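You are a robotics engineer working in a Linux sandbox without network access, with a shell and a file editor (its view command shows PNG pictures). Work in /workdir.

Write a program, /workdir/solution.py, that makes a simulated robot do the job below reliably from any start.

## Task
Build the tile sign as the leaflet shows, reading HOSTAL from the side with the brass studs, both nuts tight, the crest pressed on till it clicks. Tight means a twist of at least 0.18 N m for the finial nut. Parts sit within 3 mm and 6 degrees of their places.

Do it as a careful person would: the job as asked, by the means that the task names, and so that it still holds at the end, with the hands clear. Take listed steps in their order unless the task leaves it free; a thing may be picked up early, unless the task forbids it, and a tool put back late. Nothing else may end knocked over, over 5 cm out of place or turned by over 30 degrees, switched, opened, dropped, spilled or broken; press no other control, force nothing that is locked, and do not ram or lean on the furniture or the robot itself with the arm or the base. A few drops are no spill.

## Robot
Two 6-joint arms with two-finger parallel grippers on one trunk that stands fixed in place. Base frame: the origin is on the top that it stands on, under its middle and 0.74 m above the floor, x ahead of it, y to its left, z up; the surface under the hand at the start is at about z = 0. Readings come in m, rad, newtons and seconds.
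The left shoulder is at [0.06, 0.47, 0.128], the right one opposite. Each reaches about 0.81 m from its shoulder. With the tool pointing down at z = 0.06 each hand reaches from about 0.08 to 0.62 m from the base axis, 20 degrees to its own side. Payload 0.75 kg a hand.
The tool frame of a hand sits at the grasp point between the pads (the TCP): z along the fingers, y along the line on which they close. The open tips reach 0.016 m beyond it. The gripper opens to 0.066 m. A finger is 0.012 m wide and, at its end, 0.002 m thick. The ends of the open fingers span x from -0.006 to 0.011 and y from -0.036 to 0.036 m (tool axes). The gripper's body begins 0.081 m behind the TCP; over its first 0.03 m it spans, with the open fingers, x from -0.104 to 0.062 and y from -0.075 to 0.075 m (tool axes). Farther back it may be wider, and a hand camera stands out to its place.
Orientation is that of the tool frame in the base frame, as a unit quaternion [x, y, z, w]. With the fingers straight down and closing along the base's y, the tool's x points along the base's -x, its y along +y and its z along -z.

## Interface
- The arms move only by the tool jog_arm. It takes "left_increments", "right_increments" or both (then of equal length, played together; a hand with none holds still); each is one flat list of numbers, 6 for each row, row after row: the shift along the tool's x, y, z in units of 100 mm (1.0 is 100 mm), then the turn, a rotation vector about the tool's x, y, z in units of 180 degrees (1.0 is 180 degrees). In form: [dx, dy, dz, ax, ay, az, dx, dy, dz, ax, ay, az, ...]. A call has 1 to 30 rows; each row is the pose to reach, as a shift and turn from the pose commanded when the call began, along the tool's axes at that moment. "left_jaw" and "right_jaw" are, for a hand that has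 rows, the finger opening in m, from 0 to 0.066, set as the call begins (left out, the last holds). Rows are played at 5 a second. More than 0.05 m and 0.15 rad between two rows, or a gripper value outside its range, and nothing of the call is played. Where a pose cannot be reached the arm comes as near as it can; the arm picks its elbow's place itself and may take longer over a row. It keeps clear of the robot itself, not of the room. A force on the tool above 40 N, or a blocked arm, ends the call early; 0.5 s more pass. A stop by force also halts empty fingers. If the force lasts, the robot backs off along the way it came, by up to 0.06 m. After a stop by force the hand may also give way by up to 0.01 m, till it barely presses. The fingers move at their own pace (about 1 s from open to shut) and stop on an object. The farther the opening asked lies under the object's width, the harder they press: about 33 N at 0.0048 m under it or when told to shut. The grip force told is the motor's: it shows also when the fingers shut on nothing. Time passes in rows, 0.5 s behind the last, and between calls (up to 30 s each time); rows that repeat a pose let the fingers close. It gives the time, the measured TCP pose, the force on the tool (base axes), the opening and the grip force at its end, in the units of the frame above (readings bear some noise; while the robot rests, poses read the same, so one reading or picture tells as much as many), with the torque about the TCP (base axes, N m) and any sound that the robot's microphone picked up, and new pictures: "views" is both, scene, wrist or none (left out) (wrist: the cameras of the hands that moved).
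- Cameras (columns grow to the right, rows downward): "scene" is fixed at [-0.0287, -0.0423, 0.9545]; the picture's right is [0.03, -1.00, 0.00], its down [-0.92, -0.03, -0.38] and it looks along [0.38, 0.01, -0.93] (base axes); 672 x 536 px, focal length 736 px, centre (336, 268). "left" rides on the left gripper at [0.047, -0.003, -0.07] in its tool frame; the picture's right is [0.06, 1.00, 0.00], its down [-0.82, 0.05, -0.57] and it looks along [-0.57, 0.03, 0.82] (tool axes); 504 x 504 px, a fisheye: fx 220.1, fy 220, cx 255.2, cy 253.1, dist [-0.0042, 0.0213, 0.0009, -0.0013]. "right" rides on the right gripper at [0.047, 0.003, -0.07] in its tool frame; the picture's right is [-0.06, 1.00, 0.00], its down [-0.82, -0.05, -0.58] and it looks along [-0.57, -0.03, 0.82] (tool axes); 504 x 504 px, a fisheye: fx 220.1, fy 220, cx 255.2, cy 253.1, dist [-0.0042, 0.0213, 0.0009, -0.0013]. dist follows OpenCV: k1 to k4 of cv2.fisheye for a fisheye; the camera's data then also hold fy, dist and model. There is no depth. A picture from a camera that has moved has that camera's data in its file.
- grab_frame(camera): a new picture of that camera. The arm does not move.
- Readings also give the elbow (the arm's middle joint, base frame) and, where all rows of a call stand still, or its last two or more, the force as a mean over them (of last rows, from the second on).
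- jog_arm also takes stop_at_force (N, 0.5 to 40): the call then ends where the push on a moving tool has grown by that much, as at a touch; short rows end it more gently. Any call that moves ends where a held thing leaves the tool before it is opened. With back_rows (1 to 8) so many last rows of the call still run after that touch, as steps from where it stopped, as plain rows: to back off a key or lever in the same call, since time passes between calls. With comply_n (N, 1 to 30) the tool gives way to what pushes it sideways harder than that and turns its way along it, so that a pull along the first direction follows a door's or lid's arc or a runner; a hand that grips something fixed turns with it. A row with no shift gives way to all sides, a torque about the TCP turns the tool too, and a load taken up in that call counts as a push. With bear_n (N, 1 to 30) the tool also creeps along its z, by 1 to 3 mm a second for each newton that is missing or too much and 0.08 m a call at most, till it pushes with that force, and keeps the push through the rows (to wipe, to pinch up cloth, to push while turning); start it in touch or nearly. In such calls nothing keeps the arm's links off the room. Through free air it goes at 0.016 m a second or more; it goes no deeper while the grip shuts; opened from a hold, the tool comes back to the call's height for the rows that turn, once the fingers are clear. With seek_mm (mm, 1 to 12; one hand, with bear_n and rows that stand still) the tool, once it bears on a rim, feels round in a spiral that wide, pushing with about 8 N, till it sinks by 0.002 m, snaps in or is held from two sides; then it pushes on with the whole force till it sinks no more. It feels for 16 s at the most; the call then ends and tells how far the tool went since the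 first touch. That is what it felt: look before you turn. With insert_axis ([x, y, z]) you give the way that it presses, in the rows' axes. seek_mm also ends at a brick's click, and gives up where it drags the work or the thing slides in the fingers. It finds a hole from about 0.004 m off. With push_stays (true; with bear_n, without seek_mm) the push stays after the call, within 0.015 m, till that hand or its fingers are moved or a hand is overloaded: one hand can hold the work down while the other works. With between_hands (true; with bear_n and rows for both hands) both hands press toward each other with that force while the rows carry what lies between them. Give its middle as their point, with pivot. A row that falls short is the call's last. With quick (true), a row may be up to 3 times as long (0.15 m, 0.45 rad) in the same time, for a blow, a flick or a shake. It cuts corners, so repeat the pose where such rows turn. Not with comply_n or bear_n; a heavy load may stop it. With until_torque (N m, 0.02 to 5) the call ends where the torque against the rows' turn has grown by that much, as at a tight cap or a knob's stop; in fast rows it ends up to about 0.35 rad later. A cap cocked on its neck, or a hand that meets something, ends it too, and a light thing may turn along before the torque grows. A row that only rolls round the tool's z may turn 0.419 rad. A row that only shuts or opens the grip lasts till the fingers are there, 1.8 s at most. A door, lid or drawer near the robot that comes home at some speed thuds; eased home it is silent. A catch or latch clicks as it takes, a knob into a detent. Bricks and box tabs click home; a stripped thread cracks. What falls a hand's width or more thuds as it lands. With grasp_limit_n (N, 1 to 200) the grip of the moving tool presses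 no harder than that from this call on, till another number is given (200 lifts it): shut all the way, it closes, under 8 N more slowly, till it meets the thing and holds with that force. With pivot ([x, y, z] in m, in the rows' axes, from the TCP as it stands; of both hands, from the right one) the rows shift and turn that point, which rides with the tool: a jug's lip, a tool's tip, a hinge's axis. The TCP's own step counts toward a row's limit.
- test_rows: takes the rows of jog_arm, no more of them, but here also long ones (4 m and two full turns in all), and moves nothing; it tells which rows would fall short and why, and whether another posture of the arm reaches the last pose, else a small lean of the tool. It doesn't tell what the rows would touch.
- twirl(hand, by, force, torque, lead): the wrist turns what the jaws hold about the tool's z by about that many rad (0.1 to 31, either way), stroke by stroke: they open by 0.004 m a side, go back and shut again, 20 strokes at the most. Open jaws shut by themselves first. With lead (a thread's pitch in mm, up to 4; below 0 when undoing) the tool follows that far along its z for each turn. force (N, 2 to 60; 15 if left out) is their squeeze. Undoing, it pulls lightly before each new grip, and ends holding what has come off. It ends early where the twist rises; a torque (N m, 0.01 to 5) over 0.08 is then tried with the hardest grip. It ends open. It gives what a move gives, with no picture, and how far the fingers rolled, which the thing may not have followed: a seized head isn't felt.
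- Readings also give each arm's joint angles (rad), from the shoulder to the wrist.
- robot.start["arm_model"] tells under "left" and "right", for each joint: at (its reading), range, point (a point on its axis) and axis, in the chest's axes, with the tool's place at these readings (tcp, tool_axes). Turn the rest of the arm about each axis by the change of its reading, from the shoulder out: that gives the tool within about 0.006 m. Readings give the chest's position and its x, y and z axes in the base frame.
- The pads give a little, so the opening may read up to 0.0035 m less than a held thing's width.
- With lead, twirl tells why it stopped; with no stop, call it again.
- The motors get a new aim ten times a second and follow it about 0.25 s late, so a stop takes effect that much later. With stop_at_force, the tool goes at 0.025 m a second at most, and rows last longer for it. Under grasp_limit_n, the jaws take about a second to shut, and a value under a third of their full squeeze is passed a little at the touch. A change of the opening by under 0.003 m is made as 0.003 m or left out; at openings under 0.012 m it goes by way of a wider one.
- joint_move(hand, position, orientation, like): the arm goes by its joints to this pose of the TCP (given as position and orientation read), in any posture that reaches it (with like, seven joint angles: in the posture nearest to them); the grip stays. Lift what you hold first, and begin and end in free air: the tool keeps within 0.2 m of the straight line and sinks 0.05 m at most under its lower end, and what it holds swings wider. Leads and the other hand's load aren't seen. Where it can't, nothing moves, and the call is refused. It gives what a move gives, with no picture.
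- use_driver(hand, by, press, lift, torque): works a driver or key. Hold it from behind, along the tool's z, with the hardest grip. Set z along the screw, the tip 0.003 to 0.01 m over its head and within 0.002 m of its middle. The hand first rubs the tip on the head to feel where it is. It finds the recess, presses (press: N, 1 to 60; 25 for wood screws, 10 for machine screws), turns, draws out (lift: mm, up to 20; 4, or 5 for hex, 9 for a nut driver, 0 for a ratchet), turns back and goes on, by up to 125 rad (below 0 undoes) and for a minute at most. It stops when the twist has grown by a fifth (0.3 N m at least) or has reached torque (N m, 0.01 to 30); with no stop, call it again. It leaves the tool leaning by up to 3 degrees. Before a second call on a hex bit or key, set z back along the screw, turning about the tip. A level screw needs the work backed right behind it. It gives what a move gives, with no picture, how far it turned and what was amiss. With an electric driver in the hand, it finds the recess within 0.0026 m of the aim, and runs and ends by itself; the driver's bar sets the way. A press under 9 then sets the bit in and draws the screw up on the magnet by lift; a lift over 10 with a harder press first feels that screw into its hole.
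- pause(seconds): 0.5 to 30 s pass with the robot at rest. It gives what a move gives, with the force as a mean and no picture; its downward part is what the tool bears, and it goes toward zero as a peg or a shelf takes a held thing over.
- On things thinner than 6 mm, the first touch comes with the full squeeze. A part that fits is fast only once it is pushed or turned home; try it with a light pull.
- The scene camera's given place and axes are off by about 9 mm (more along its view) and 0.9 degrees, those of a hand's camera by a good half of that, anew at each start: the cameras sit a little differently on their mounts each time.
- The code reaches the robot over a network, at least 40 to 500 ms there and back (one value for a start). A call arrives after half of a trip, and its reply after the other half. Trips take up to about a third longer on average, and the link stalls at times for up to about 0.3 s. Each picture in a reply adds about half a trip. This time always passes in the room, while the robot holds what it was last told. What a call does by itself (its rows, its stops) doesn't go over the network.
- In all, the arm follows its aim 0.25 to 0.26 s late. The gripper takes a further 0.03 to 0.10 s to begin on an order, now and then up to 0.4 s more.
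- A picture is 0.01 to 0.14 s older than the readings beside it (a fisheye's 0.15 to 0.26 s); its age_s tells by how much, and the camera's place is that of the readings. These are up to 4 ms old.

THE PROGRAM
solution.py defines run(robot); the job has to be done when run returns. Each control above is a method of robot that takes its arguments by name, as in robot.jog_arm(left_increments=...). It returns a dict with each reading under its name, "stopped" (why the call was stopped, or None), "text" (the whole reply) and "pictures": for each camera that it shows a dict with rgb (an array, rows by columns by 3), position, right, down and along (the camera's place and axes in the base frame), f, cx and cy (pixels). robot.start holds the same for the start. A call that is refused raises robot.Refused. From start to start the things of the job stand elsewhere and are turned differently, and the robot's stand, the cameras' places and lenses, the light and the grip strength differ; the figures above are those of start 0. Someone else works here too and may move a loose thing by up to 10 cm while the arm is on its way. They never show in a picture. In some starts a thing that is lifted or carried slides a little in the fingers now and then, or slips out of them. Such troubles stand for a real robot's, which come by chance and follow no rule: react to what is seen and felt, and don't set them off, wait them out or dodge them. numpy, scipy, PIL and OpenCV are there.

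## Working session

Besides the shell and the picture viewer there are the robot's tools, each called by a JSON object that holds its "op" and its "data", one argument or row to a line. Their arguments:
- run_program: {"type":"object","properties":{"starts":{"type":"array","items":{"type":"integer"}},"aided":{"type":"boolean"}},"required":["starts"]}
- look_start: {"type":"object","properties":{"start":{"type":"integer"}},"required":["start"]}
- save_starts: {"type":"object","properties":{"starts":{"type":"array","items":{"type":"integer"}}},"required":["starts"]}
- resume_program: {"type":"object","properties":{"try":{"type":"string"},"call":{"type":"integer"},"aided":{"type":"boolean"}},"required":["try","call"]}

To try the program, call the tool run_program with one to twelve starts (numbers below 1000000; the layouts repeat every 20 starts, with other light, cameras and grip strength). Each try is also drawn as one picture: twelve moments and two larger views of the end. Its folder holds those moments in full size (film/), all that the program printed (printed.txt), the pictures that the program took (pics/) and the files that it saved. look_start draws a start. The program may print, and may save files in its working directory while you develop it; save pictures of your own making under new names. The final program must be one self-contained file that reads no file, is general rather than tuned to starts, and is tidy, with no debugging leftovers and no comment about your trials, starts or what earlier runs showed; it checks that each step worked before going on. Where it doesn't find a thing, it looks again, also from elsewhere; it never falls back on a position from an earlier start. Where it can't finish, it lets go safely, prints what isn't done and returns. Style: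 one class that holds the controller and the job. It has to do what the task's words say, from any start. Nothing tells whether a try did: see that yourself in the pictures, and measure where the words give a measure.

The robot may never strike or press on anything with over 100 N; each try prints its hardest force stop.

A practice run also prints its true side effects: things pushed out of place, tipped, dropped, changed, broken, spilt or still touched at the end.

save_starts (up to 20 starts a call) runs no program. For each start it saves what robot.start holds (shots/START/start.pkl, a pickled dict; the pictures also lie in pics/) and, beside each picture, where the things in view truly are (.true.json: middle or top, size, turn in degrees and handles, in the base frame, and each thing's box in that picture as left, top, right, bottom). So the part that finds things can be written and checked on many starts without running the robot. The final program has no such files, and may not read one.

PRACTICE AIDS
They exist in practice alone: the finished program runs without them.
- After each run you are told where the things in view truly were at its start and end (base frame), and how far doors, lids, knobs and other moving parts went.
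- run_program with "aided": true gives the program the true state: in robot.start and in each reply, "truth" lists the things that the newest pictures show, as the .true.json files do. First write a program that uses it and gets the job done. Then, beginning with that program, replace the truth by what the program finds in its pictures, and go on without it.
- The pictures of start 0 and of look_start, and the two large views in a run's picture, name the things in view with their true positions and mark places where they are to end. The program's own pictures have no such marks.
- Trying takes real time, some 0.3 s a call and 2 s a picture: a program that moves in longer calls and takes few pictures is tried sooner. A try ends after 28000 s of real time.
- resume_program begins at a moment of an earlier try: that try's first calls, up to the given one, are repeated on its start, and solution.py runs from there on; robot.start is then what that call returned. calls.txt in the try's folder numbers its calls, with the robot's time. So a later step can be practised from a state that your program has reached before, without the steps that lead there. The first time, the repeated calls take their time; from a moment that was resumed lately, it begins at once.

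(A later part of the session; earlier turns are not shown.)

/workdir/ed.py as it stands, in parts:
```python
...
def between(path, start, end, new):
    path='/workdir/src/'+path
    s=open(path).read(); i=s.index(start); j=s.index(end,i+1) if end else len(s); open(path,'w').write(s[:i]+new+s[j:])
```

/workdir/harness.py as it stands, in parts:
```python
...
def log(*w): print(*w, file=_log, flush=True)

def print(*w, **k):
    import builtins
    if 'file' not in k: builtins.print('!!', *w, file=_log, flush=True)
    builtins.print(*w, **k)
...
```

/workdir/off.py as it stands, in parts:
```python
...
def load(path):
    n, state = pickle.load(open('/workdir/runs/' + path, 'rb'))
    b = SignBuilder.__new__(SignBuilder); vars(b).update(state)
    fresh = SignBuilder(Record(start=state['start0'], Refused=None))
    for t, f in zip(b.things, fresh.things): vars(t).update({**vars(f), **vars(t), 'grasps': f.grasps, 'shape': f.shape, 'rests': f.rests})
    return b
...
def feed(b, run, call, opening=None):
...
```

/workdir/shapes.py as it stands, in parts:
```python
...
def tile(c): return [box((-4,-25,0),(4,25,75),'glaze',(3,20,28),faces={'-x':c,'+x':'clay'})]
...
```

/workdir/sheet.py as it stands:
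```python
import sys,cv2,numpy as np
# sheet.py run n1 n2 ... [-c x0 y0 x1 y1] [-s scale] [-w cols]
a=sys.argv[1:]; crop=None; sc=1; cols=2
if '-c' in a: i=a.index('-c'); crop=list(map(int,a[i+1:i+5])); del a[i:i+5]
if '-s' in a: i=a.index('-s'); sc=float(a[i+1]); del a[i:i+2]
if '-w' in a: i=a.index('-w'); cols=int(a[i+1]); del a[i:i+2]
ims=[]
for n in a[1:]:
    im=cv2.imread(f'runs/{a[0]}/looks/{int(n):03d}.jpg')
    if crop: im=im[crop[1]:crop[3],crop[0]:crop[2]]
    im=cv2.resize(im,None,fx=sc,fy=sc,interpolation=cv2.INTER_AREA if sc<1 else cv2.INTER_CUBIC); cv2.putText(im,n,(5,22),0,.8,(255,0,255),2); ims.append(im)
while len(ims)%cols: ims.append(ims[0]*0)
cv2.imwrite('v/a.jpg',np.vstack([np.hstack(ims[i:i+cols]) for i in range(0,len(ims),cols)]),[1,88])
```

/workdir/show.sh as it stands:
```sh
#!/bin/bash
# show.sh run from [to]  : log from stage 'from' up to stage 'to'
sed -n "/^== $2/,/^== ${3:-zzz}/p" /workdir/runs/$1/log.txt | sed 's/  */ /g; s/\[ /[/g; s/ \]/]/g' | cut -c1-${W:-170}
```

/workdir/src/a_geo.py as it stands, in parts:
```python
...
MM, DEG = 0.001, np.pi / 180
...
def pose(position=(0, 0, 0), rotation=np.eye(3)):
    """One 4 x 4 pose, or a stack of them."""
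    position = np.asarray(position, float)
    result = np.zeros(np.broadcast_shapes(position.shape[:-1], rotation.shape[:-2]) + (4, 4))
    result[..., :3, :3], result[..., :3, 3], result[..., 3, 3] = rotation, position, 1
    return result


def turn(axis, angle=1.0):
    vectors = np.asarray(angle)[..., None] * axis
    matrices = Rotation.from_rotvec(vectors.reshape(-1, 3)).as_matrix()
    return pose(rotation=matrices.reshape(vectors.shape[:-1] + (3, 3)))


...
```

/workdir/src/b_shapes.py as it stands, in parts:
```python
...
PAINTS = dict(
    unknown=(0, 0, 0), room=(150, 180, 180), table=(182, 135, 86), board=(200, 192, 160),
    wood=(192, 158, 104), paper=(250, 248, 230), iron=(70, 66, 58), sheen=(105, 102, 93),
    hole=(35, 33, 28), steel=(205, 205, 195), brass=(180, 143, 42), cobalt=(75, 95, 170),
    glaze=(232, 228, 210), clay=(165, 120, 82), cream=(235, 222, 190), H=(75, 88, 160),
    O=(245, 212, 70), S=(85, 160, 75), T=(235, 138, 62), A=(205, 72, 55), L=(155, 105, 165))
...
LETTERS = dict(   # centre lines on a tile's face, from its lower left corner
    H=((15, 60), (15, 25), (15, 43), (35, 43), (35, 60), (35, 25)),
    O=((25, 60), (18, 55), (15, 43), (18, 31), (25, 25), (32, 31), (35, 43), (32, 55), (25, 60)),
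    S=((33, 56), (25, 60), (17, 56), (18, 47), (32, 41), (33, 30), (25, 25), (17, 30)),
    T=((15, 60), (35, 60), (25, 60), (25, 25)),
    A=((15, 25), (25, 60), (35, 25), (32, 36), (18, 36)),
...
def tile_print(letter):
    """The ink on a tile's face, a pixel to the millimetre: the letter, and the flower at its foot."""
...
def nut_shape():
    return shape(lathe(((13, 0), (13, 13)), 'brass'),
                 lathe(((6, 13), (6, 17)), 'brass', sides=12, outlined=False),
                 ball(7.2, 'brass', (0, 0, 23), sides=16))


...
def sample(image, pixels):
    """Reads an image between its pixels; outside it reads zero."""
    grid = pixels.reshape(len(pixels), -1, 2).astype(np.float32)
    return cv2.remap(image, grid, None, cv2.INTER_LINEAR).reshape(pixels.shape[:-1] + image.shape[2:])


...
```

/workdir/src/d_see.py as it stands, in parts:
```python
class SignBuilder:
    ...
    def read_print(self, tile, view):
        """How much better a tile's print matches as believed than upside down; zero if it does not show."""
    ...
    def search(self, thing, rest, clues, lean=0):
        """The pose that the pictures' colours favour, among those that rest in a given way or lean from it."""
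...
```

```bash
cd /workdir; cat > /tmp/e.py <<'E'
from ed import *
between('b_shapes.py','def tile_print(letter):','def nut_shape():','''def tile_print(letter):
    """A tile's face, a pixel to the millimetre: the letter, and the flower with its leaves at the foot."""
    face = np.full((76, 51, 3), PAINTS['cream'], np.float32)
    cv2.polylines(face, [np.array(LETTERS[letter])], False, (65, 65, 120), 3)
    cv2.line(face, (14, 16), (36, 16), (120, 155, 95), 2)
    cv2.circle(face, (25, 16), 4, PAINTS[letter], -1)
    return cv2.GaussianBlur(face, (0, 0), 1.3)


''')
between('d_see.py',"        dark, ink = ","    def heed_print","""        face = tile_print(tile.name)
        colours = np.log(np.add(20, [sample(view.image, pixels), face[rows, columns], face[75 - rows, 50 - columns]]))
        seen, *prints = (colours[:, shown] - colours[:, shown].mean(1, keepdims=True)).reshape(3, -1)
        (upright, flipped), *_ = np.linalg.lstsq(np.transpose(prints), seen, rcond=None)
        match = np.corrcoef(seen, (upright, flipped) @ np.array(prints))[0, 1]
        return np.clip(1.5 * (upright - flipped) / (upright + flipped), -1.5, 1.5) * (match > 0.65 and upright + flipped > 0.3)

""")
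E
PYTHONPATH=. python /tmp/e.py
cat > t32.py <<'E'
from off import *
# print evidence at believed pose and when flipped / shifted
for run in sys.argv[1:]:
    b=load(run+'/ck_H.pkl')
    for k in range(5,15): feed(b,run,k,.066)
    for t in b.tiles:
        p=t.pose; out=[]
        for D in (pose(), pose(75*MM*Z)@turn(X,np.pi), pose((0,.002,0)), pose((0,0,.002)), pose((0,0,-.002)), pose((0,0,.005))):
            t.pose=p@D; r=np.array([b.read_print(t,v) for v in b.views[-10:]]); out.append(np.round(r[r!=0],1).tolist())
        t.pose=p; print(run,t.name,*out)
E
python t32.py 029_start41 029_start56 029_start50 028_start25 028_start38
```

```text
029_start41 H [1.5, 1.4] [-1.5, -1.4] [] [1.2, 1.1] [1.5, 1.4] []
029_start41 O [1.3, 1.2, 1.3] [-1.3, -1.2, -1.3] [1.3] [1.1, 1.1, 1.2] [1.4, 1.4, 1.5] []
029_start41 S [1.5, 1.5] [-1.5, -1.5] [1.5, 1.5] [] [1.4, 1.2] []
029_start41 T [1.0, 0.9, 1.2] [-1.0, -0.9, -1.2] [1.2, 1.0, 1.4] [0.7, 0.5, 0.7] [1.0, 0.9, 1.2] [0.2]
029_start41 A [1.5, 1.5, 1.5] [-1.5, -1.5, -1.5] [1.3, 1.4, 1.5] [1.5, 1.5, 1.5] [1.2, 1.2, 1.3] []
029_start41 L [1.5, 1.5] [-1.5, -1.5] [1.5, 1.5] [1.5, 1.5] [1.5, 1.5] []
029_start56 H [1.4, 1.4] [-1.4, -1.4] [] [1.3, 1.1] [1.5, 1.4] []
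029_start56 O [1.3, 1.3, 1.3, 1.4] [-1.3, -1.3, -1.3, -1.4] [1.3, 1.5] [1.1, 1.1, 1.1, 1.2] [1.5, 1.4, 1.4, 1.5] []
029_start56 S [1.5, 1.5, 1.5] [-1.5, -1.5, -1.5] [1.5, 1.5, 1.5] [1.5, 1.5] [1.2, 1.1, 1.3] []
029_start56 T [1.2] [-1.2] [1.5] [0.7] [1.3] []
029_start56 A [1.4, 1.5, 1.5] [-1.4, -1.5, -1.5] [1.2, 1.4, 1.4] [1.5, 1.5, 1.5] [1.2, 1.2, 1.2] []
029_start56 L [1.5, 1.5] [-1.5, -1.5] [1.5, 1.5] [1.5, 1.5] [1.5, 1.5] []
029_start50 H [1.3, 1.4] [-1.3, -1.4] [] [1.0, 1.2] [1.4, 1.4] []
029_start50 O [1.3, 1.3, 1.3] [-1.3, -1.3, -1.3] [1.3] [1.2, 1.1, 1.1] [1.5, 1.4, 1.5] []
029_start50 S [1.5, 1.5] [-1.5, -1.5] [1.4, 1.5] [1.5, 1.5] [1.0, 1.2] []
029_start50 T [0.8, 1.2] [-0.8, -1.2] [1.4] [0.4, 0.7] [0.9, 1.3] [-0.3]
029_start50 A [1.4, 1.5, 1.5] [-1.4, -1.5, -1.5] [1.3, 1.3, 1.5] [1.5, 1.5, 1.5] [1.2, 1.2, 1.3] []
029_start50 L [1.5, 1.5, 1.5] [-1.5, -1.5, -1.5] [1.5, 1.5, 1.5] [1.5, 1.5, 1.5] [1.5, 1.5, 1.5] [1.5, 1.5]
028_start25 H [1.4, 1.4] [-1.4, -1.4] [] [1.2, 1.1] [1.4, 1.4] []
028_start25 O [1.3, 1.3, 1.3] [-1.3, -1.3, -1.3] [1.4] [1.1, 1.1, 1.2] [1.5, 1.4, 1.5] []
028_start25 S [1.5, 1.5] [-1.5, -1.5] [1.4, 1.5] [] [1.0, 1.2] []
028_start25 T [0.9, 1.2] [-0.9, -1.2] [1.5] [0.3, 0.7] [0.9, 1.4] [-0.6]
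028_start25 A [1.4, 1.5] [-1.4, -1.5] [1.3, 1.5] [1.5, 1.5] [1.2, 1.3] []
028_start25 L [1.5, 1.5] [-1.5, -1.5] [1.5, 1.5] [1.5, 1.5] [1.5] [1.5, 1.5]
028_start38 H [1.4, 1.4] [-1.4, -1.4] [] [1.2, 1.1] [1.4, 1.4] []
028_start38 O [1.3, 1.3, 1.4] [-1.3, -1.3, -1.4] [1.4, 1.4, 1.4] [1.1, 1.3, 1.3] [1.5, 1.4, 1.5] []
028_start38 S [1.5, 1.5] [-1.5, -1.5] [1.5, 1.5] [1.5] [1.3, 1.3] []
028_start38 T [0.9, 0.6, 1.1] [-0.9, -0.6, -1.1] [1.1, 0.6, 1.3] [0.6, 0.2, 0.6] [0.9, 0.6, 1.1] []
028_start38 A [1.4, 1.5, 1.5] [-1.4, -1.5, -1.5] [1.3, 1.4, 1.4] [1.5, 1.5, 1.5] [1.1, 1.3, 1.3] []
028_start38 L [1.5, 1.5] [-1.5, -1.5] [1.5, 1.5] [1.5, 1.5] [1.5, 1.5] [1.5]
```

```bash
cd /workdir; W=190 ./show.sh 029_start56 'L at' 'bar at' | head -90
```

```text
== L at call 243 clock 432.8 real 345
 plan L r:start:60 r:air:40 l:air:51 l:goal:30
 #244 travel l to[218.2 362.4 255.4] q[-34. -31. 115. -3. 97. -35.] droop[0.5 -2.3 10.2 1.2 -2.3 -0.5]
 #245 jaws r 26.0 -> 24.9 0.0N
 #247 travel r to[324.8 -306.7 92.8] q[-3. 3. 138. 70. 70. -133.] droop[-3.8 4.6 10.7 -5.9 0.7 -4.1]
 #248 look64 r stand:92/186 L:85/47
 #249 reach r by[1.5 26.1 -14.6] err[-0.7 1.3 -2.4][-0.2 0.5 0.1] F[0.5 -0.2 1.2]
 #250 look65 r stand:92/166 L:90/81
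 #251 reach r by[0.5 18.1 -8.2] err[0.8 -1. -0.1][-0.3 0. -0.3] F[-0.1 -1.5 1.6]
 #252 reach r by[-0.9 6.2 -2.9] err[0.3 0.2 1.5][0.4 -0.3 0.1] F[1. -0.2 1.3]
 #253 reach r by[-0.3 -0.2 -1.5] err[0.2 0.2 -1.2][0.1 0.4 -0.3] F[1. -0.7 -0.1]
 #254 jaws r 0.0 -> 7.0 32.7N
 #255 reach r by[0. 0. 40.] err[-0.2 0.4 1.1][-0.2 -0.6 -0.2] F[0. -0.3 -2.6]
 plan L r:start:60 r:air:45 l:air:64 l:goal:30
 #257 travel r to[269. -4.9 304.2] q[76. 9. 73. -33. 71. 7.] droop[1.3 20.6 9.1 3.3 6.5 3.7]
 refit 0.59/49
 refit 0.59/29
 refit 0.63/27
 #258 look66 r stand:92/341 L:54/46 L@[78. 37.5 249.5][36.7 -50.2 140.]
 #259 travel l to[358.5 74.8 299.4] q[-33. 30. 47. -59. 105. -91.] droop[-3. 15. 20. 11.7 -1.5 5.2]
 #260 look67 l stand:82/120 L:87/107 L@[76.8 36.7 250.3][38.3 -45.1 141.4]
 #261 jaws l 26.0 -> 24.9 0.0N
 #262 travel l to[283.1 78.9 331.6] q[-43. -10. 105. -63. 50. -69.] droop[-1.6 18.7 8.5 3.2 4.5 5.7]
 refit 0.64/22
 refit 0.62/24
 refit 0.57/28
 #263 look68 l stand:92/59 L:67/30 L@[77.1 36.5 251.][38.2 -45. 141.5]
 #264 reach l by[0.4 -23.3 -13.9] err[1.1 0.9 -1.7][0.3 0.2 0.4] F[-1. 2.2 -1.9]
 #265 look69 l stand:86/59 L:80/30 L@[77.1 37. 251.][38. -45.3 141.7]
 #266 reach l by[-0.9 -21.2 -7.9] err[-0.5 0.2 -0.3][-0.3 -0. -0.] F[-1. 2.3 -0.5]
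 #267 reach l by[0.5 -5.5 -2.2] err[0.6 -0. -0.1][0.2 0.1 0.1] F[-1.7 1.4 -1.6]
 #268 jaws l 0.0 -> 7.0 33.2N
 #269 jaws r 24.9 -> 24.9 0.0N
 #270 reach r by[-33.6 -18. 39.7] err[-0. 0. 4.5][0.2 -0.2 0.3] F[-0.3 1.3 -2.2]
 #271 travel r to[220.3 -359.7 255.] q[33. -31. 115. 2. 98. 39.] droop[2.2 2.2 4.5 2.9 -3.4 1.4]
 plan L l:start:65 l:goal:30
 #274 travel l to[368.4 135.6 189.2] q[-54. 39. 44. 17. 121. 41.] droop[-1.9 18.6 10.4 0.7 -4.3 -1.8]
 #275 look70 l stand:88/116 L:97/29 L@[-1.8 -137.5 109.5][1.5 0.7 0.2]
 #276 reach l by[-1.1 0.6 -4.] err[0.8 0.6 -1.7][0.1 0.2 0.3] F[-3.5 4.3 -2.1]
 #277 reach l by[-0.8 -0.6 0.7] err[0.3 -0.6 -2.3][0.3 0.1 -0.2] F[3.7 -3.8 0.]
 #278 reach l by[-0.3 0.6 -1.7] err[-1. -0.6 0.5][-0.3 0.2 -0.2] F[2.7 -4.5 0.4]
 #279 creep l to[-0.2 0.3 0.8 -0.2 0.3 0.9] [-0.1 -0.1 0.1] F[3.8 -6.1 0.8]
 #280 look71 l stand:80/97 L:96/26 L@[0.4 -139.4 98.4][0.8 0.1 0.1]
 #281 look72 r stand:84/197 L@[0.4 -139.4 98.3][0.9 0.1 0.1]
 #282 creep l to[-0.2 -0.6 0.4 -0.1 -0.6 1.1] [-0.8 -0.1 0.1] F[4.9 -5.2 -0.1]
 #283 creep l to[-0.2 0.5 0.5 -0.2 0.5 1.1] [-0.7 -0.1 -0.] F[4.1 -5.6 0.1]
 #284 creep l to[0.6 0.3 0.5 0.4 0.3 1.] [-0.6 -0.1 -0.3] F[0.5 -0.3 0.5]
 #285 creep l to[0.6 0.5 3.7 0.4 0.5 4.3] [-0.7 -0.2 -0.2] F[3.1 -6.8 11.2]
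 #286 look73 l stand:86/106 L:97/29 L@[-0.8 -140. 87.][1.3 0.3 -0.4]
 #287 look74 r stand:84/185 L@[-0.8 -140. 87.][1.3 0.3 -0.3]
 #288 reach l by[-0.3 -1.5 -1.3] err[1.2 0.2 0.9][0.2 0. 0.1] F[-3.5 5.1 -2.7]
 #289 reach l by[-1.2 -0.2 -4.9] err[0.4 1. 4.7][-0.6 -0.8 0.1] F[2.6 -5. 5.2]
 #290 creep l to[1. 0.3 7.3 1.2 0.3 8.] [-0.8 -1.3 0.3] F[2.9 -1.6 5.]
 #291 look75 l stand:85/117 L:97/29 L@[-1.2 -139.8 87.][1.4 1.3 0.2]
 #292 look76 r stand:84/196 L@[-1.2 -139.8 87.][1.4 1.3 0.2]
 #293 creep l to[0.1 -3.3 7. -0.2 -3.2 8.5] [-1.7 -2.2 -0.3] F[3.9 -5.9 14.]
 #294 creep l to[-1.6 -7. 4. -2.6 -7. 5.9] [-2.1 -2.7 -1.2] F[4.6 -10.8 17.5]
 #295 reach l by[5.7 4.5 1.5] err[-5.2 -9.7 -9.5][-0.1 0.3 -1.4] F[2.4 -10.6 12.8]
 #296 creep l to[-4.6 -6. -4.6 -6.2 -6. -4.3] [-0.4 1. -1.8] F[6.4 -17.8 8.]
 #297 creep l to[-4.7 -4.4 -1.3 -6. -4.4 -1.2] [-0.2 1.2 -1.4] F[2.8 -13.8 4.2]
 #298 creep l to[-4.2 -3.8 1.1 -5.5 -3.8 1.4] [-0.3 1.3 -1.5] F[3.7 -17.8 8.]
 #299 reach l by[3.7 3.5 5.7] err[0. 2.8 -1.1][0.3 1. 0.7] F[-3. -8.3 1.7]
 #300 creep l to[-1.1 3.9 2.1 -0.3 3.9 1.5] [0.7 0.7 0.9] F[-4.1 -8.6 11.6]
 #301 creep l to[0. 3.8 4.1 1. 3.8 3.1] [1.1 0.5 1.1] F[-5.7 -5.3 14.3]
 #302 creep l to[0.8 3.2 5.6 1.6 3.2 4.8] [0.9 0.3 0.9] F[-2.6 -8.9 20.2]
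 #303 reach l by[-1.9 -2.2 2.1] err[1.8 2.6 -1.7][0.2 0.1 0.5] F[-0.5 -8.5 13.6]
 #304 creep l to[1.6 0.4 -1.1 2. 0.4 -1.] [-0.1 -0.1 0.4] F[-3.9 -4.9 16.8]
 #305 creep l to[1.7 0. 0.5 2. 0. 0.7] [-0.2 -0.1 0.3] F[1.3 -10.6 12.8]
 #306 creep l to[1.8 -0.1 2.5 1.9 -0.1 3.1] [-0.6 -0.3 0.1] F[1.7 -11.3 16.]
 #307 reach l by[-1.5 -0.6 4.] err[1.3 -0.2 -4.8][0.3 -0.1 0.2] F[-0.5 -6.4 13.]
 #308 creep l to[1.1 0.2 -1.5 1.1 0.2 -1.7] [0.2 0.1 -0.] F[2.9 -9.4 8.1]
 #309 creep l to[0.8 0.3 0.6 0.7 0.3 0.5] [0.2 0.2 -0.1] F[4.5 -13.2 9.5]
 #310 creep l to[0.9 0.1 2.1 1. 0.1 2.2] [-0.1 -0.2 0.1] F[2.7 -10. 11.8]
 #311 creep l to[0.9 0.1 7.2 1. 0.1 7.7] [-0.5 -0.6 0.2] F[3.2 -10.6 17.8]
 #312 creep l to[0.6 -2.6 10.9 0.3 -2.6 12.] [-1.2 -1.5 -0.3] F[2.6 -12.7 19.4]
 refit 1.00/22
 refit 1.00/22
 refit 1.00/22
 #313 look77 l stand:87/95 L:58/26 L@[-0.2 -136.1 75.4][-0.5 1.6 -0.2]
 #314 look78 r stand:84/195 L@[-0.2 -136.1 75.4][-0.5 1.6 -0.2]
 #315 reach l by[1.4 4.7 10.7] err[0.2 -0.9 -6.5][-0.3 0.8 0.] F[-3.1 -0.9 -3.1]
 #316 reach l by[-0.2 0.9 6.5] err[0.1 0.3 -4.5][0.4 0.6 -0.] F[-0.8 -4.5 -2.8]
 #317 reach l by[-0.1 -0.3 4.5] err[-0.1 0.3 -3.6][0.4 0.6 -0.] F[-0.6 -2.3 -3.8]
 #318 reach l by[0.1 -0.3 -0.4] err[-0.3 0.4 0.4][0.5 -0.2 0.1] F[2.2 -9.9 1.5]
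 #319 creep l to[0.5 0.6 0.7 0.6 0.7 0.3] [0.5 -0.4 0.2] F[3.2 -8.7 2.]
 refit 0.96/25
 #320 look79 l stand:88/112 L:96/25 L@[-0.1 -139.9 84.9][-1.6 0.3 0.1]
 #321 look80 r stand:86/199 L@[-0.1 -139.9 84.9][-1.6 0.3 0.1]
 #322 creep l to[0.2 -0.2 8.5 0.3 -0.2 7.7] [0.9 -0.8 0.1] F[1.6 -9.1 7.1]
 #323 creep l to[0.6 -0.5 10.3 0.7 -0.5 10.1] [0.2 -1.6 0.1] F[0.7 -8.4 14.2]
```

```bash
cd /workdir; W=170 ./show.sh 029_start56 'L at' 'bar at' | sed -n '91,140p'; python sheet.py 029_start56 71 73 75 77 -c 250 200 800 760 -s 0.9 -w 2
```

```text
 #324 creep l to[0.8 -7.5 8.4 0.1 -7.5 9.7] [-1.4 -3. -0.7] F[2. -13.3 20.7]
 #325 creep l to[1.1 -14.5 6.3 -0.4 -14.4 9.4] [-3.6 -4.5 -1.6] F[2.8 -18.5 20.1]
 #326 look81 l stand:70/142 L:45/22 L@[0.2 -125.6 71.8][1.8 4.7 -1.2]
 #327 look82 r stand:83/198 L@[0.2 -125.6 71.8][1.8 4.7 -1.2]
 #328 reach l by[5.8 11.8 14.] err[-4.7 -13. -16.8][-1. 0.5 -1.9] F[-0.4 -9.3 -0.6]
 #329 reach l by[4.7 13. 16.8] err[-1.2 2. 0.4][0. 1. 0.4] F[0.9 -11.5 1.7]
 #330 reach l by[1.2 -2. -4.4] err[0.5 3.9 1.7][0.5 0.2 0.7] F[1.8 -12. 4.6]
 #331 creep l to[0.6 4.7 4.9 1.3 4.7 4.2] [0.8 -0.3 0.8] F[-3.6 -5.7 9.9]
 #332 look83 l stand:85/103 L:74/23 L@[-1.4 -143.5 85.3][-2. 0.1 0.6]
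 #333 look84 r stand:89/193 L@[-1.5 -143.4 85.4][-2. 0.1 0.6]
 #334 creep l to[1.7 3.8 8.6 2.3 3.8 7.] [1.8 -0.6 0.6] F[-1.8 -7.9 20.9]
 #335 creep l to[2.3 -4.6 3.2 2.4 -4.6 2.9] [0.3 -1.5 0.1] F[1.2 -12.4 21.1]
 #336 reach l by[-0.7 5. 4.] err[-0.2 -4.4 -3.9][-0.8 -0.5 -0.6] F[4.4 -15.5 10.6]
 #337 creep l to[-0.8 -4.7 -0.9 -1.6 -4.8 -0.] [-1. -0.1 -0.9] F[4.5 -17.6 9.7]
 #338 creep l to[-1.3 -3.2 2.1 -2.1 -3.3 3.] [-1. -0.1 -0.9] F[5.1 -20. 11.7]
 #339 creep l to[-1.2 -3. 4.2 -2.1 -3. 5.3] [-1.3 -0.4 -1.] F[3.9 -19.5 14.1]
 #340 reach l by[2.3 1.6 2.] err[-1.6 -2.4 -3.2][-0.1 0.1 -0.1] F[0.4 -18.4 15.9]
 #341 creep l to[-2.4 -0.5 1.3 -2.5 -0.5 1.1] [0.2 0.2 -0.1] F[2.6 -18.5 13.9]
 #342 creep l to[-2. -0.3 3.1 -2.2 -0.3 3.] [0.1 0.2 -0.2] F[0.3 -18.4 21.6]
 #343 creep l to[-1.3 -0. 4.7 -1.5 -0.1 4.5] [0.3 0. -0.2] F[0.8 -19.6 26.2]
 #344 reach l by[1.4 0.3 2.4] err[-1.2 -0.3 -2.4][0.2 -0.1 -0.1] F[-2.3 -14.9 21.7]
 #345 creep l to[-1. -0.3 0.6 -0.8 -0.3 0.3] [0.4 -0. 0.2] F[-4. -13.6 20.6]
 #346 creep l to[-0.1 -0.7 1.5 -0.1 -0.7 1.6] [-0.1 -0.2 -0.] F[-0.7 -20.9 28.8]
 #347 creep l to[0.8 -2.5 1.7 0.7 -2.5 2.2] [-0.5 -0.3 -0.1] F[-0.8 -21.3 27.1]
 #348 reach l by[-0.4 2. 5.] err[-0. -2.2 -5.2][-0.2 0.1 -0.1] F[-1.3 -17.2 19.9]
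 #349 creep l to[-0.1 -2.1 -2.1 -0.5 -2.1 -1.9] [-0.2 0.2 -0.4] F[1.3 -21.4 12.6]
 #350 creep l to[-1.1 -0.3 0.8 -1.5 -0.3 1.1] [-0.4 0.2 -0.4] F[2.7 -22.4 14.9]
 #351 creep l to[-1.2 0.2 2.7 -1.2 0.2 2.9] [-0.1 0.2 -0.1] F[0.1 -24.3 25.4]
 #352 ** jog_arm {'stopped': 'stopped in row 4 (left hand): the force on the tool passed its limit at 40 N (the readings are from after the stop); the commanded pose is n
!! L: the left arm was stopped: stopped in row 4 (left hand): the force on the tool passed its limit at 40 N (the readings are from after the stop); the commanded pose is
 #355 jaws l 0.0 -> 7.0 33.3N
 #356 jaws r 66.0 -> 65.7 0.0N
 plan L l:start:27 l:goal:27
 #358 travel l to[389.6 178. 161.9] q[-53. 34. 52. 15. 116. 40.] droop[-1.1 18.1 18.1 -1. -7.6 -2.2]
 #359 look85 l stand:98/53 L:93/29 L@[-18.9 -173.2 89.4][0.6 -2. 5.1]
 #360 reach l by[-21.6 -34.5 16.5] err[-1. 0.4 0.4][-0.1 0.1 0.2] F[-3.5 3.8 -2.2]
 #361 reach l by[1. -0.4 -1.4] err[1.1 -1.3 0.1][-0.1 0.1 -0.3] F[-0.1 0.7 -1.3]
 #362 reach l by[-1.1 1.3 -4.1] err[0.4 0.1 -2.1][0.1 -0. 0.1] F[3.8 -5.2 1.5]
 #363 creep l to[0.2 0.2 1. 0.3 0.2 1.] [0.1 -0. 0.1] F[4.6 -4. -0.2]
 #364 look86 l stand:86/99 L:96/28 L@[-1.1 -138.5 99.5][1.4 0. 0.]
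 #365 look87 r stand:81/74 L@[-1.1 -138.5 99.5][1.4 0.1 0.]
 #366 creep l to[1.4 -0.4 1.2 1.4 -0.4 2.2] [-1.2 -0.3 0.] F[3.5 -3.6 -0.4]
 #367 creep l to[-0.8 2. 0. -0.7 2. 0.6] [-0.6 -0. 0.1] F[-0.1 -0.1 -1.2]
 #368 reach l by[0.8 -2.7 6.5] err[-0.3 -0.5 -0.2][-0.2 -0.4 0.3] F[-3.3 4.3 -1.7]
 #369 creep l to[0.3 -1.2 0.5 0.2 -1.2 0.5] [0. -0.3 -0.1] F[4.2 -5.5 -0.5]
 #370 creep l to[0.6 -1.1 1. 0.4 -1.1 1.1] [-0.1 -0.3 -0.2] F[2.2 -3.8 0.4]
 #371 creep l to[-0.4 -0.8 -0.5 -0.6 -0.8 -0.6] [0.1 -0. -0.2] F[4.7 -3.7 0.]
 #372 creep l to[-0.4 0.1 -0.9 -0.4 0.1 -0.7] [-0.2 0.1 0.] F[3. -3.9 0.4]
 #373 creep l to[0.1 0.8 -3.2 0.3 0.8 -3.] [-0.2 0.2 0.1] F[1.5 -2. 0.5]
 #374 look88 l stand:89/104 L:93/29 L@[-0.2 -139.3 80.8][1.2 -0.1 0.1]
```

View /workdir/v/a.jpg

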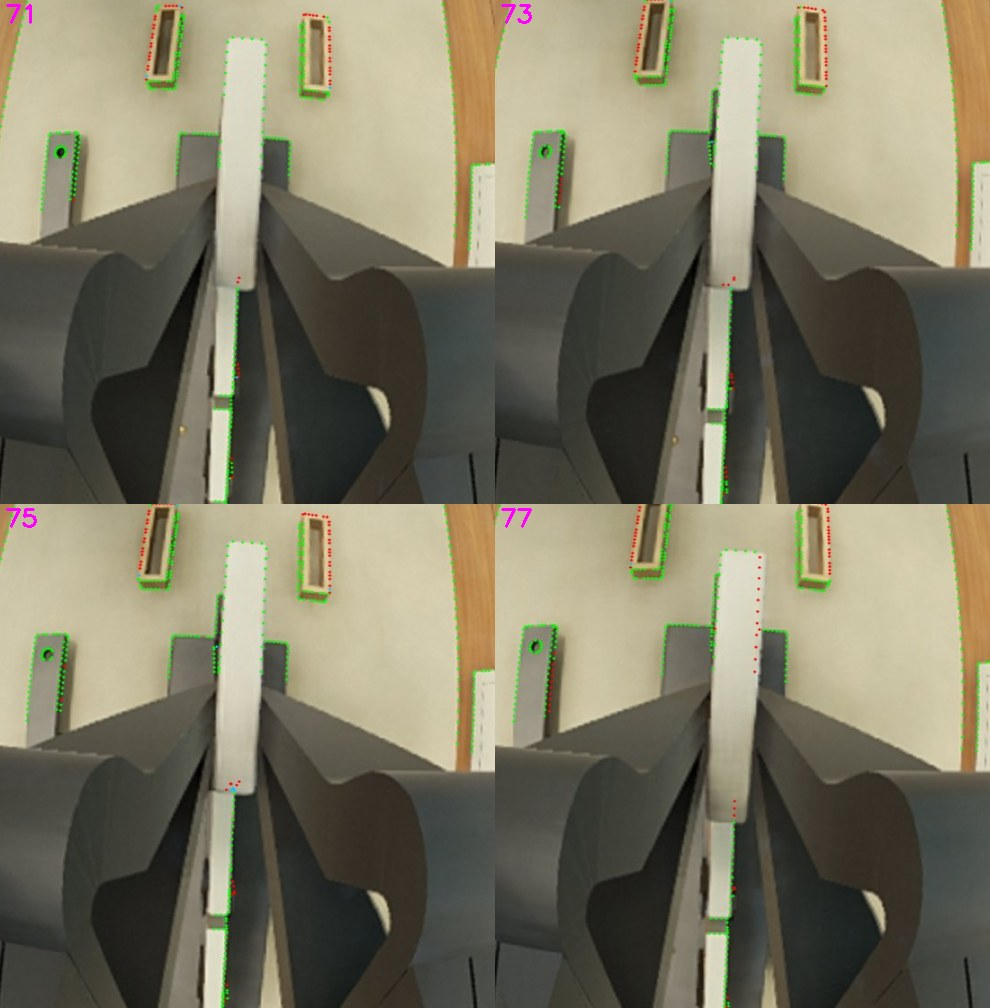

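```bash
cd /workdir; cat > t33.py <<'E'
import re,glob,numpy as np,collections
np.set_printoptions(suppress=True,precision=1,linewidth=200)
D=collections.defaultdict(list)
for f in sorted(glob.glob('runs/02[89]_*/log.txt')):
    st=None
    for l in open(f):
        if l.startswith('=='): st=l.split(' at')[0][3:]
        m=re.search(r'creep \w to\[(.*?)\] \[(.*?)\] F\[(.*?)\]',l)
        if m:
            p=np.array(m[1].split(),float).reshape(-1,3); F=np.array(m[3].split(),float)
            if '56' in f and st=='L': continue
            D['tile' if len(st)==1 else st.split()[-1]].append((p[:,2].mean(),p[:,2].max(),np.abs(p[:,0]).max(),np.abs(p[:,1]).max(),F[2],np.linalg.norm(F)))
for k,v in D.items():
    v=np.array(v); print(k,len(v)); 
    for i,n in enumerate(['zmean','zmax','x','y','Fz','F']): print('  ',n,np.percentile(v[:,i],[1,10,50,80,90,95,98,99,100]))
    big=v[v[:,0]>2]; print(big[np.argsort(big[:,0])][:,[0,4]].T)
E
python t33.py
```

```text
tile 824
   zmean [-3.5 -1.7  0.2  1.4  2.2  3.5  5.4  6.8  9.3]
   zmax [-3.5 -1.6  0.3  1.5  2.3  3.7  5.6  7.1  9.8]
   x [0.  0.2 0.6 1.1 1.4 1.8 2.3 2.5 3.5]
   y [0.  0.1 0.5 1.  1.4 1.8 2.2 2.5 6.2]
   Fz [-2.5 -0.9  0.4  1.   1.3  1.7  2.8  3.7 11. ]
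   F [ 0.3  0.8  2.5  5.5  6.2  6.8  7.5  7.9 12.4]
[[ 2.   2.   2.   2.   2.1  2.1  2.1  2.2  2.2  2.2  2.2  2.2  2.2  2.2  2.2  2.2  2.2  2.3  2.5  2.5  2.5  2.5  2.6  2.6  2.6  2.7  2.7  2.7  2.7  2.7  2.8  2.8  2.8  2.8  2.8  2.9  2.9  3.   3.
   3.   3.   3.1  3.1  3.1  3.1  3.2  3.2  3.3  3.3  3.4  3.4  3.5  3.5  3.5  3.5  3.5  3.6  3.6  3.6  3.6  3.7  3.7  3.8  3.8  3.8  3.8  3.9  3.9  4.1  4.2  4.3  4.5  4.5  4.7  4.7  4.8  5.1  5.1
   5.2  5.4  5.4  5.5  5.7  5.8  6.   6.1  6.5  6.7  6.9  7.   7.3  7.8  7.8  7.9  7.9  8.1  9.3]
 [ 0.3 -0.4  0.7  0.   0.7  0.2 -0.1 -1.3  0.2  1.2 -0.6  0.1  1.5  0.  -0.4 -0.6 -0.2  0.8  2.1 -0.1  0.5  0.3  0.1 -0.8 -1.2 -1.4  1.1  0.7 -0.1 -0.4 -1.9  0.6 -0.9  0.3  0.5  0.7  0.4  2.4 -2.
   0.2 -0.2  0.3  0.8  0.9  3.5  0.3 -2.6  0.8 -1.6 -0.1  0.6  1.2  0.2 -0.8 -1.4 -0.6 -0.3  1.   0.9  1.  -1.9 -1.   0.1  0.2 -2.6 -1.1  0.6 -0.9 -0.1 -2.  -0.9  2.2  3.9  4.9 -2.3 -1.2  3.1  0.2
  -2.   5.4  1.3  0.9  3.  -0.6 11.   2.2  9.8 -0.1  1.5 10.6  1.9  3.8  2.9  3.4  3.2 -0.4  9.3]]
bar 453
   zmean [-2.1 -0.6  1.3  2.5  3.9  7.7  8.   8.1  8.4]
   zmax [-1.5 -0.2  1.7  3.2  4.7  9.6 10.4 11.2 11.9]
   x [0.1 0.4 1.1 1.6 2.  2.5 3.1 3.5 6.1]
   y [0.  0.1 0.5 1.1 1.4 1.8 2.8 2.9 4.5]
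   Fz [-5.3 -4.  -2.4 -1.6  3.4  8.5 10.4 10.7 11.7]
   F [ 1.   1.9  3.1  5.5  7.3  8.8 10.6 10.9 11.8]
[[ 2.   2.   2.   2.   2.1  2.1  2.1  2.1  2.1  2.2  2.2  2.2  2.2  2.2  2.2  2.2  2.2  2.2  2.2  2.2  2.2  2.3  2.3  2.3  2.3  2.3  2.3  2.3  2.3  2.4  2.4  2.4  2.4  2.4  2.4  2.4  2.4  2.4  2.4
   2.5  2.5  2.5  2.5  2.5  2.5  2.5  2.5  2.5  2.5  2.5  2.5  2.5  2.6  2.6  2.7  2.7  2.8  2.8  2.8  2.8  2.8  2.9  2.9  2.9  3.   3.   3.   3.   3.   3.   3.   3.   3.   3.   3.1  3.1  3.2  3.2
   3.2  3.2  3.3  3.3  3.3  3.4  3.5  3.6  3.6  3.8  3.8  3.8  3.8  3.9  3.9  4.   4.   4.2  4.5  4.6  4.7  4.8  5.5  7.   7.1  7.2  7.2  7.3  7.3  7.5  7.5  7.5  7.6  7.7  7.7  7.7  7.7  7.7  7.7
   7.7  7.8  7.8  7.8  7.8  7.8  7.8  7.9  8.   8.   8.   8.   8.1  8.1  8.1  8.2  8.2  8.2  8.2  8.4]
 [-2.4 -4.7 -3.  -4.7 -0.8  2.5 -1.9 -2.6  3.8 -4.3 -3.4 -3.6 -3.5 -1.6 -2.9  5.4  1.7 -3.5 -2.5 -2.5 -3.5 -1.5 -2.3 -1.4  8.  -2.6 -1.9 -1.6 -2.4 -2.2 -2.9 -2.1 -4.6 -1.7 -3.5 -5.1 -3.6 -2.2 -2.9
  -2.4 -2.4 -2.8 -3.7 -2.1 -5.9 -1.8 -4.1 -2.4 -1.8 -3.7 -2.2 -2.8 -4.  -3.9 -3.6 -0.7 -4.1 -4.2 -1.2 -3.5 -4.7 -3.  -5.5 -2.1 -2.6 -2.1 -2.3 -4.  -2.5 -3.5 -2.5 -2.  -2.3 -2.1 -4.2 -2.8 -2.2 -2.3
  -1.5 -2.5 -2.7 -4.8 -2.9 -1.6 -3.9 -0.5 -3.9 -3.6 -4.4 -4.9 -2.4 -2.  -0.9 -2.7 -5.6 -3.9 -2.  -4.9 -5.3 -1.3 -2.4  5.1 10.5  9.3  9.5 10.4  8.6 10.8  3.5  8.1  8.4  7.  10.5  6.9 10.7  8.9  9.9
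   9.1  8.6 10.9  9.9  8.2  7.5  8.4 10.8  6.4 11.7 10.3  9.3 10.4  9.5 11.6  7.3  9.7  7.2 10.5  7.7]]
nut 154
   zmean [-2.5 -0.9  0.2  0.7  1.5  2.1  2.6  2.7  2.9]
   zmax [-2.5 -0.9  0.2  0.7  1.5  2.1  2.6  2.7  2.9]
   x [0.  0.1 0.3 0.6 0.8 1.  1.4 1.5 1.7]
   y [0.  0.1 0.4 0.7 0.8 1.2 1.5 2.  2.6]
   Fz [-1.7 -0.6  0.5  1.3  4.1  5.9  7.7  8.   8.2]
   F [0.3 0.6 1.4 3.8 5.1 6.  7.8 8.  8.2]
[[ 2.1  2.1  2.1  2.2  2.2  2.3  2.6  2.7  2.8  2.9]
 [ 1.9  0.9  0.4  6.9  0.7  0.4  1.3 -2.7  0.4  0.4]]
crest 171
   zmean [-2.6 -0.9  0.6  2.2  3.3  6.7  7.1  7.2  7.3]
   zmax [-2.5 -0.9  0.6  2.3  3.3  6.7  7.2  7.2  7.4]
   x [0.  0.1 0.5 0.9 1.2 1.6 2.  2.3 3.9]
   y [0.  0.1 0.5 1.  1.4 1.8 2.1 2.3 2.4]
   Fz [-2.  -0.5  0.7  1.8  3.8  4.8  6.3  7.   7. ]
   F [0.5 0.8 1.7 4.3 5.4 6.1 7.  7.2 7.3]
[[ 2.2  2.2  2.3  2.3  2.3  2.5  2.6  2.6  2.7  2.8  2.8  2.8  2.8  2.9  3.   3.   3.2  3.2  3.3  3.5  3.7  3.8  4.   4.6  4.8  6.   6.5  6.8  6.8  7.   7.   7.1  7.2  7.2  7.2  7.3]
 [ 2.2  3.3  0.9  2.6 -0.3  3.4 -0.3 -1.5  4.4 -1.1  3.5  0.1  1.4 -2.1  2.7  0.3  4.2  3.6  1.5  4.2  1.8  1.7  4.8 -0.9  4.9  4.5  5.4  4.2  7.   6.4  3.8  5.4  7.   5.4  7.   6.1]]
```

```bash
cd /workdir; cat > t34.py <<'E'
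import re,glob,numpy as np,collections
n=0
for f in sorted(glob.glob('runs/02[89]_*/log.txt')):
    st=None; L=open(f).read().split('\n'); last=-9
    for i,l in enumerate(L):
        if l.startswith('=='): st=l.split(' at')[0][3:]
        m=re.search(r'creep \w to\[(.*?)\] \[(.*?)\] F\[(.*?)\]',l)
        if m and len(st)==1 and not('56' in f and st=='L'):
            p=np.array(m[1].split(),float).reshape(-1,3)
            if p[:,2].mean()>4.4 and i>last+3:
                last=i; n+=1
                if n%2: continue
                print('---',f[5:16],st)
                for k in L[i-2:i+3]: print(re.sub(' +',' ',k)[:130])
E
python t34.py
```

```text
--- 028_start23 T
 #191 creep l to[-0.1 0.9 0.7 -0.3 0.9 0.9] [0.2 0.5 0.2] F[-2.6 2.7 -2.3]
 #192 creep l to[-0.3 0.3 3.5 -0.5 0.3 3.5] [0. 0.6 0.3] F[-1.3 1.3 -0.8]
 #193 creep l to[ 1.3 -2.3 5.7 1.1 -2.3 5.3] [-0.5 0.3 0.2] F[-0.1 -0.1 0.9]
 #194 creep l to[ 2.6 -2.2 8.2 2.4 -2.2 7.5] [-0.9 -0.2 0.2] F[ 2.6 -4. 2.9]
 #195 look52 l stand:99/174 T:89/61 T@[ 2. -30.8 71.7][-1.3 -0.2 0. ]
--- 028_start25 A
 #243 creep l to[0.5 0.1 0.1 0.5 0.1 0.2] [-0. -0.3 -0.1] F[ 0.7 -1. 0.6]
 #244 creep l to[ 1.1 -1.6 3.3 1.3 -1.6 3. ] [-0.3 -0.5 -0.2] F[ 0.3 -0.4 0.9]
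 #245 creep l to[ 0.8 -1.7 6. 1.1 -1.8 5.4] [-0.7 -0.6 -0.3] F[ 2.6 -2.6 3. ]
 #246 look63 l stand:92/179 A:83/63 A@[ 1.1 -85.8 69.6][-0.4 -0.8 -0.3]
 #247 look64 r stand:84/570 A:95/87 A@[ 1.1 -85.4 70.1][-0.5 -0.8 -0.3]
--- 028_start27 A
 #239 creep r to[-0.1 -0.6 1.1 -0.4 -0.6 0.9] [-0.2 -0. 0.3] F[-2.3 -1.7 -0.2]
 #240 creep r to[1.5 0.3 2.3 1.6 0.3 2.2] [-0.1 -0.1 -0.1] F[ 0.7 0.2 -0.4]
 #241 creep r to[2.8 1.1 5.8 3.4 1.1 6.2] [ 0.5 -0.4 -0.7] F[-1.9 -4.3 11. ]
 #242 look66 l stand:97/677 A:91/104 A@[ 2.2 -82.8 70.4][ 0.6 -0. -0.6]
 #243 look67 r stand:83/296 A:96/26 A@[ 2.6 -83.1 69.9][ 0.4 -0.1 -0.6]
--- 028_start28 O
 #121 creep r to[ 0.1 -1. -0.5 0.1 -1. -1. ] [-0.6 0.1 -0. ] F[-4.2 -3.5 -2.9]
 #122 creep r to[ 0.2 -1.1 0.8 0.2 -1.1 0.2] [-0.6 0.2 -0. ] F[-2.9 -4.5 -1.4]
 #123 creep r to[2.5 3.5 4.9 2.5 3.5 5.3] [ 0.5 -0.2 -0. ] F[4. 4.9 0.2]
 #124 creep r to[2.9 6.2 7.2 3.2 6.1 8.7] [ 1.7 -0.6 -0.3] F[3.3 4.4 3.4]
 #125 look34 l stand:90/598 O:91/98 O@[ 4. 88.7 71.3][ 1.8 -0.7 -0.5]
--- 029_start49 L
 #258 reach r by[ 0.1 -6.3 3.3] err[-1.6 1.7 -2.8][-0.3 -0.1 0.4] F[ 3.8 6.5 -3.4]
 #259 reach r by[ 1.6 -1.7 -1.2] err[-1.4 1.5 1.4][ 0.1 -0. 0. ] F[ 2.3 6.8 -1.1]
 #260 creep r to[-0.8 2.5 4.2 -0.9 2.5 4.8] [0.7 0.1 0.2] F[-0.5 2.7 2.2]
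 refit 0.73/106
 refit 0.72/110
--- 029_start50 O
 #107 creep r to[ 0.3 -0.2 -0.3 0.4 -0.2 -0.3] [-0. 0.3 -0.2] F[0.7 1.7 0.2]
 #108 creep r to[ 0.2 -0.6 0. 0.2 -0.6 -0.1] [-0.1 0.3 -0.1] F[-1.2 -1.9 0. ]
 #109 creep r to[0.3 0.5 4.5 0.4 0.5 4.6] [ 0.1 0.4 -0.1] F[-0.8 -1.6 3.9]
 #110 look34 l stand:95/759 O:91/103 O@[ 1.1 84.3 67.9][ 0.1 0.4 -0.2]
 #111 look35 r stand:85/143 O:100/20 O@[ 0.7 84.5 68.1][ 0.1 0.3 -0.3]
--- 029_start50 S
 #154 creep r to[ 0.6 -0.4 1.2 0.5 -0.4 1.1] [-0.2 0. 0.1] F[-1.8 -2.5 -0.5]
 #155 creep r to[1.1 2.4 3.5 1.2 2.4 3.7] [ 0.2 -0.1 -0.2] F[ 0.7 -0.2 1. ]
 #156 creep r to[1.8 3.9 8.8 2.3 3.8 9.8] [ 1.1 -0.3 -0.6] F[ 0.1 -4.3 9.3]
 #157 look43 l stand:85/533 S:96/97 L:59/22 S@[ 0. 29.7 71.7][ 0.3 0. -0.3]
 #158 look44 r stand:90/230 S:88/50 S@[ 1.7 30.9 72.7][ 0.3 0. -0.1]
--- 029_start52 A
 #215 creep l to[-0.8 0.3 1. -0.6 0.3 1.4] [ 0.4 0.1 -0.2] F[ 1.6 -3.2 0.3]
 #216 creep l to[ 0.8 -0.9 1.4 0.5 -0.9 1.5] [ 0.1 -0.1 0.3] F[ 3.2 -5.2 0.2]
 #217 creep l to[ 1.4 -1.5 6.4 1. -1.5 5.8] [-0.7 -0.5 0.4] F[ 1.8 -3.7 2.2]
 #218 look61 l stand:95/157 A:83/88 A@[ 1.1 -86. 70.3][ 0.4 -0.4 0.1]
 #219 look62 r stand:91/611 A:87/106 A@[ 1.1 -85.7 70.3][-0.7 -0.6 0.1]
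--- 029_start54 S
 #143 creep r to[-0.3 0.4 -1.7 -0.8 0.4 -1.7] [0.1 0.2 0.5] F[-1.3 -0.8 0.4]
 #144 creep r to[ 0.5 1. -0.4 0.5 1. -0.2] [ 0.2 0.2 -0. ] F[4.2 6.2 0.6]
 #145 creep r to[0.9 1.2 4.9 0.9 1.2 5.3] [ 0.4 0. -0. ] F[2.7 3.5 3.1]
 #146 look43 l stand:89/501 S:99/78 S@[ 1.2 28.3 69.1][0.6 0.1 0.1]
 #147 look44 r stand:90/191 S:96/23 S@[ 0.8 28.9 69.3][-0. -0.3 0.2]
```

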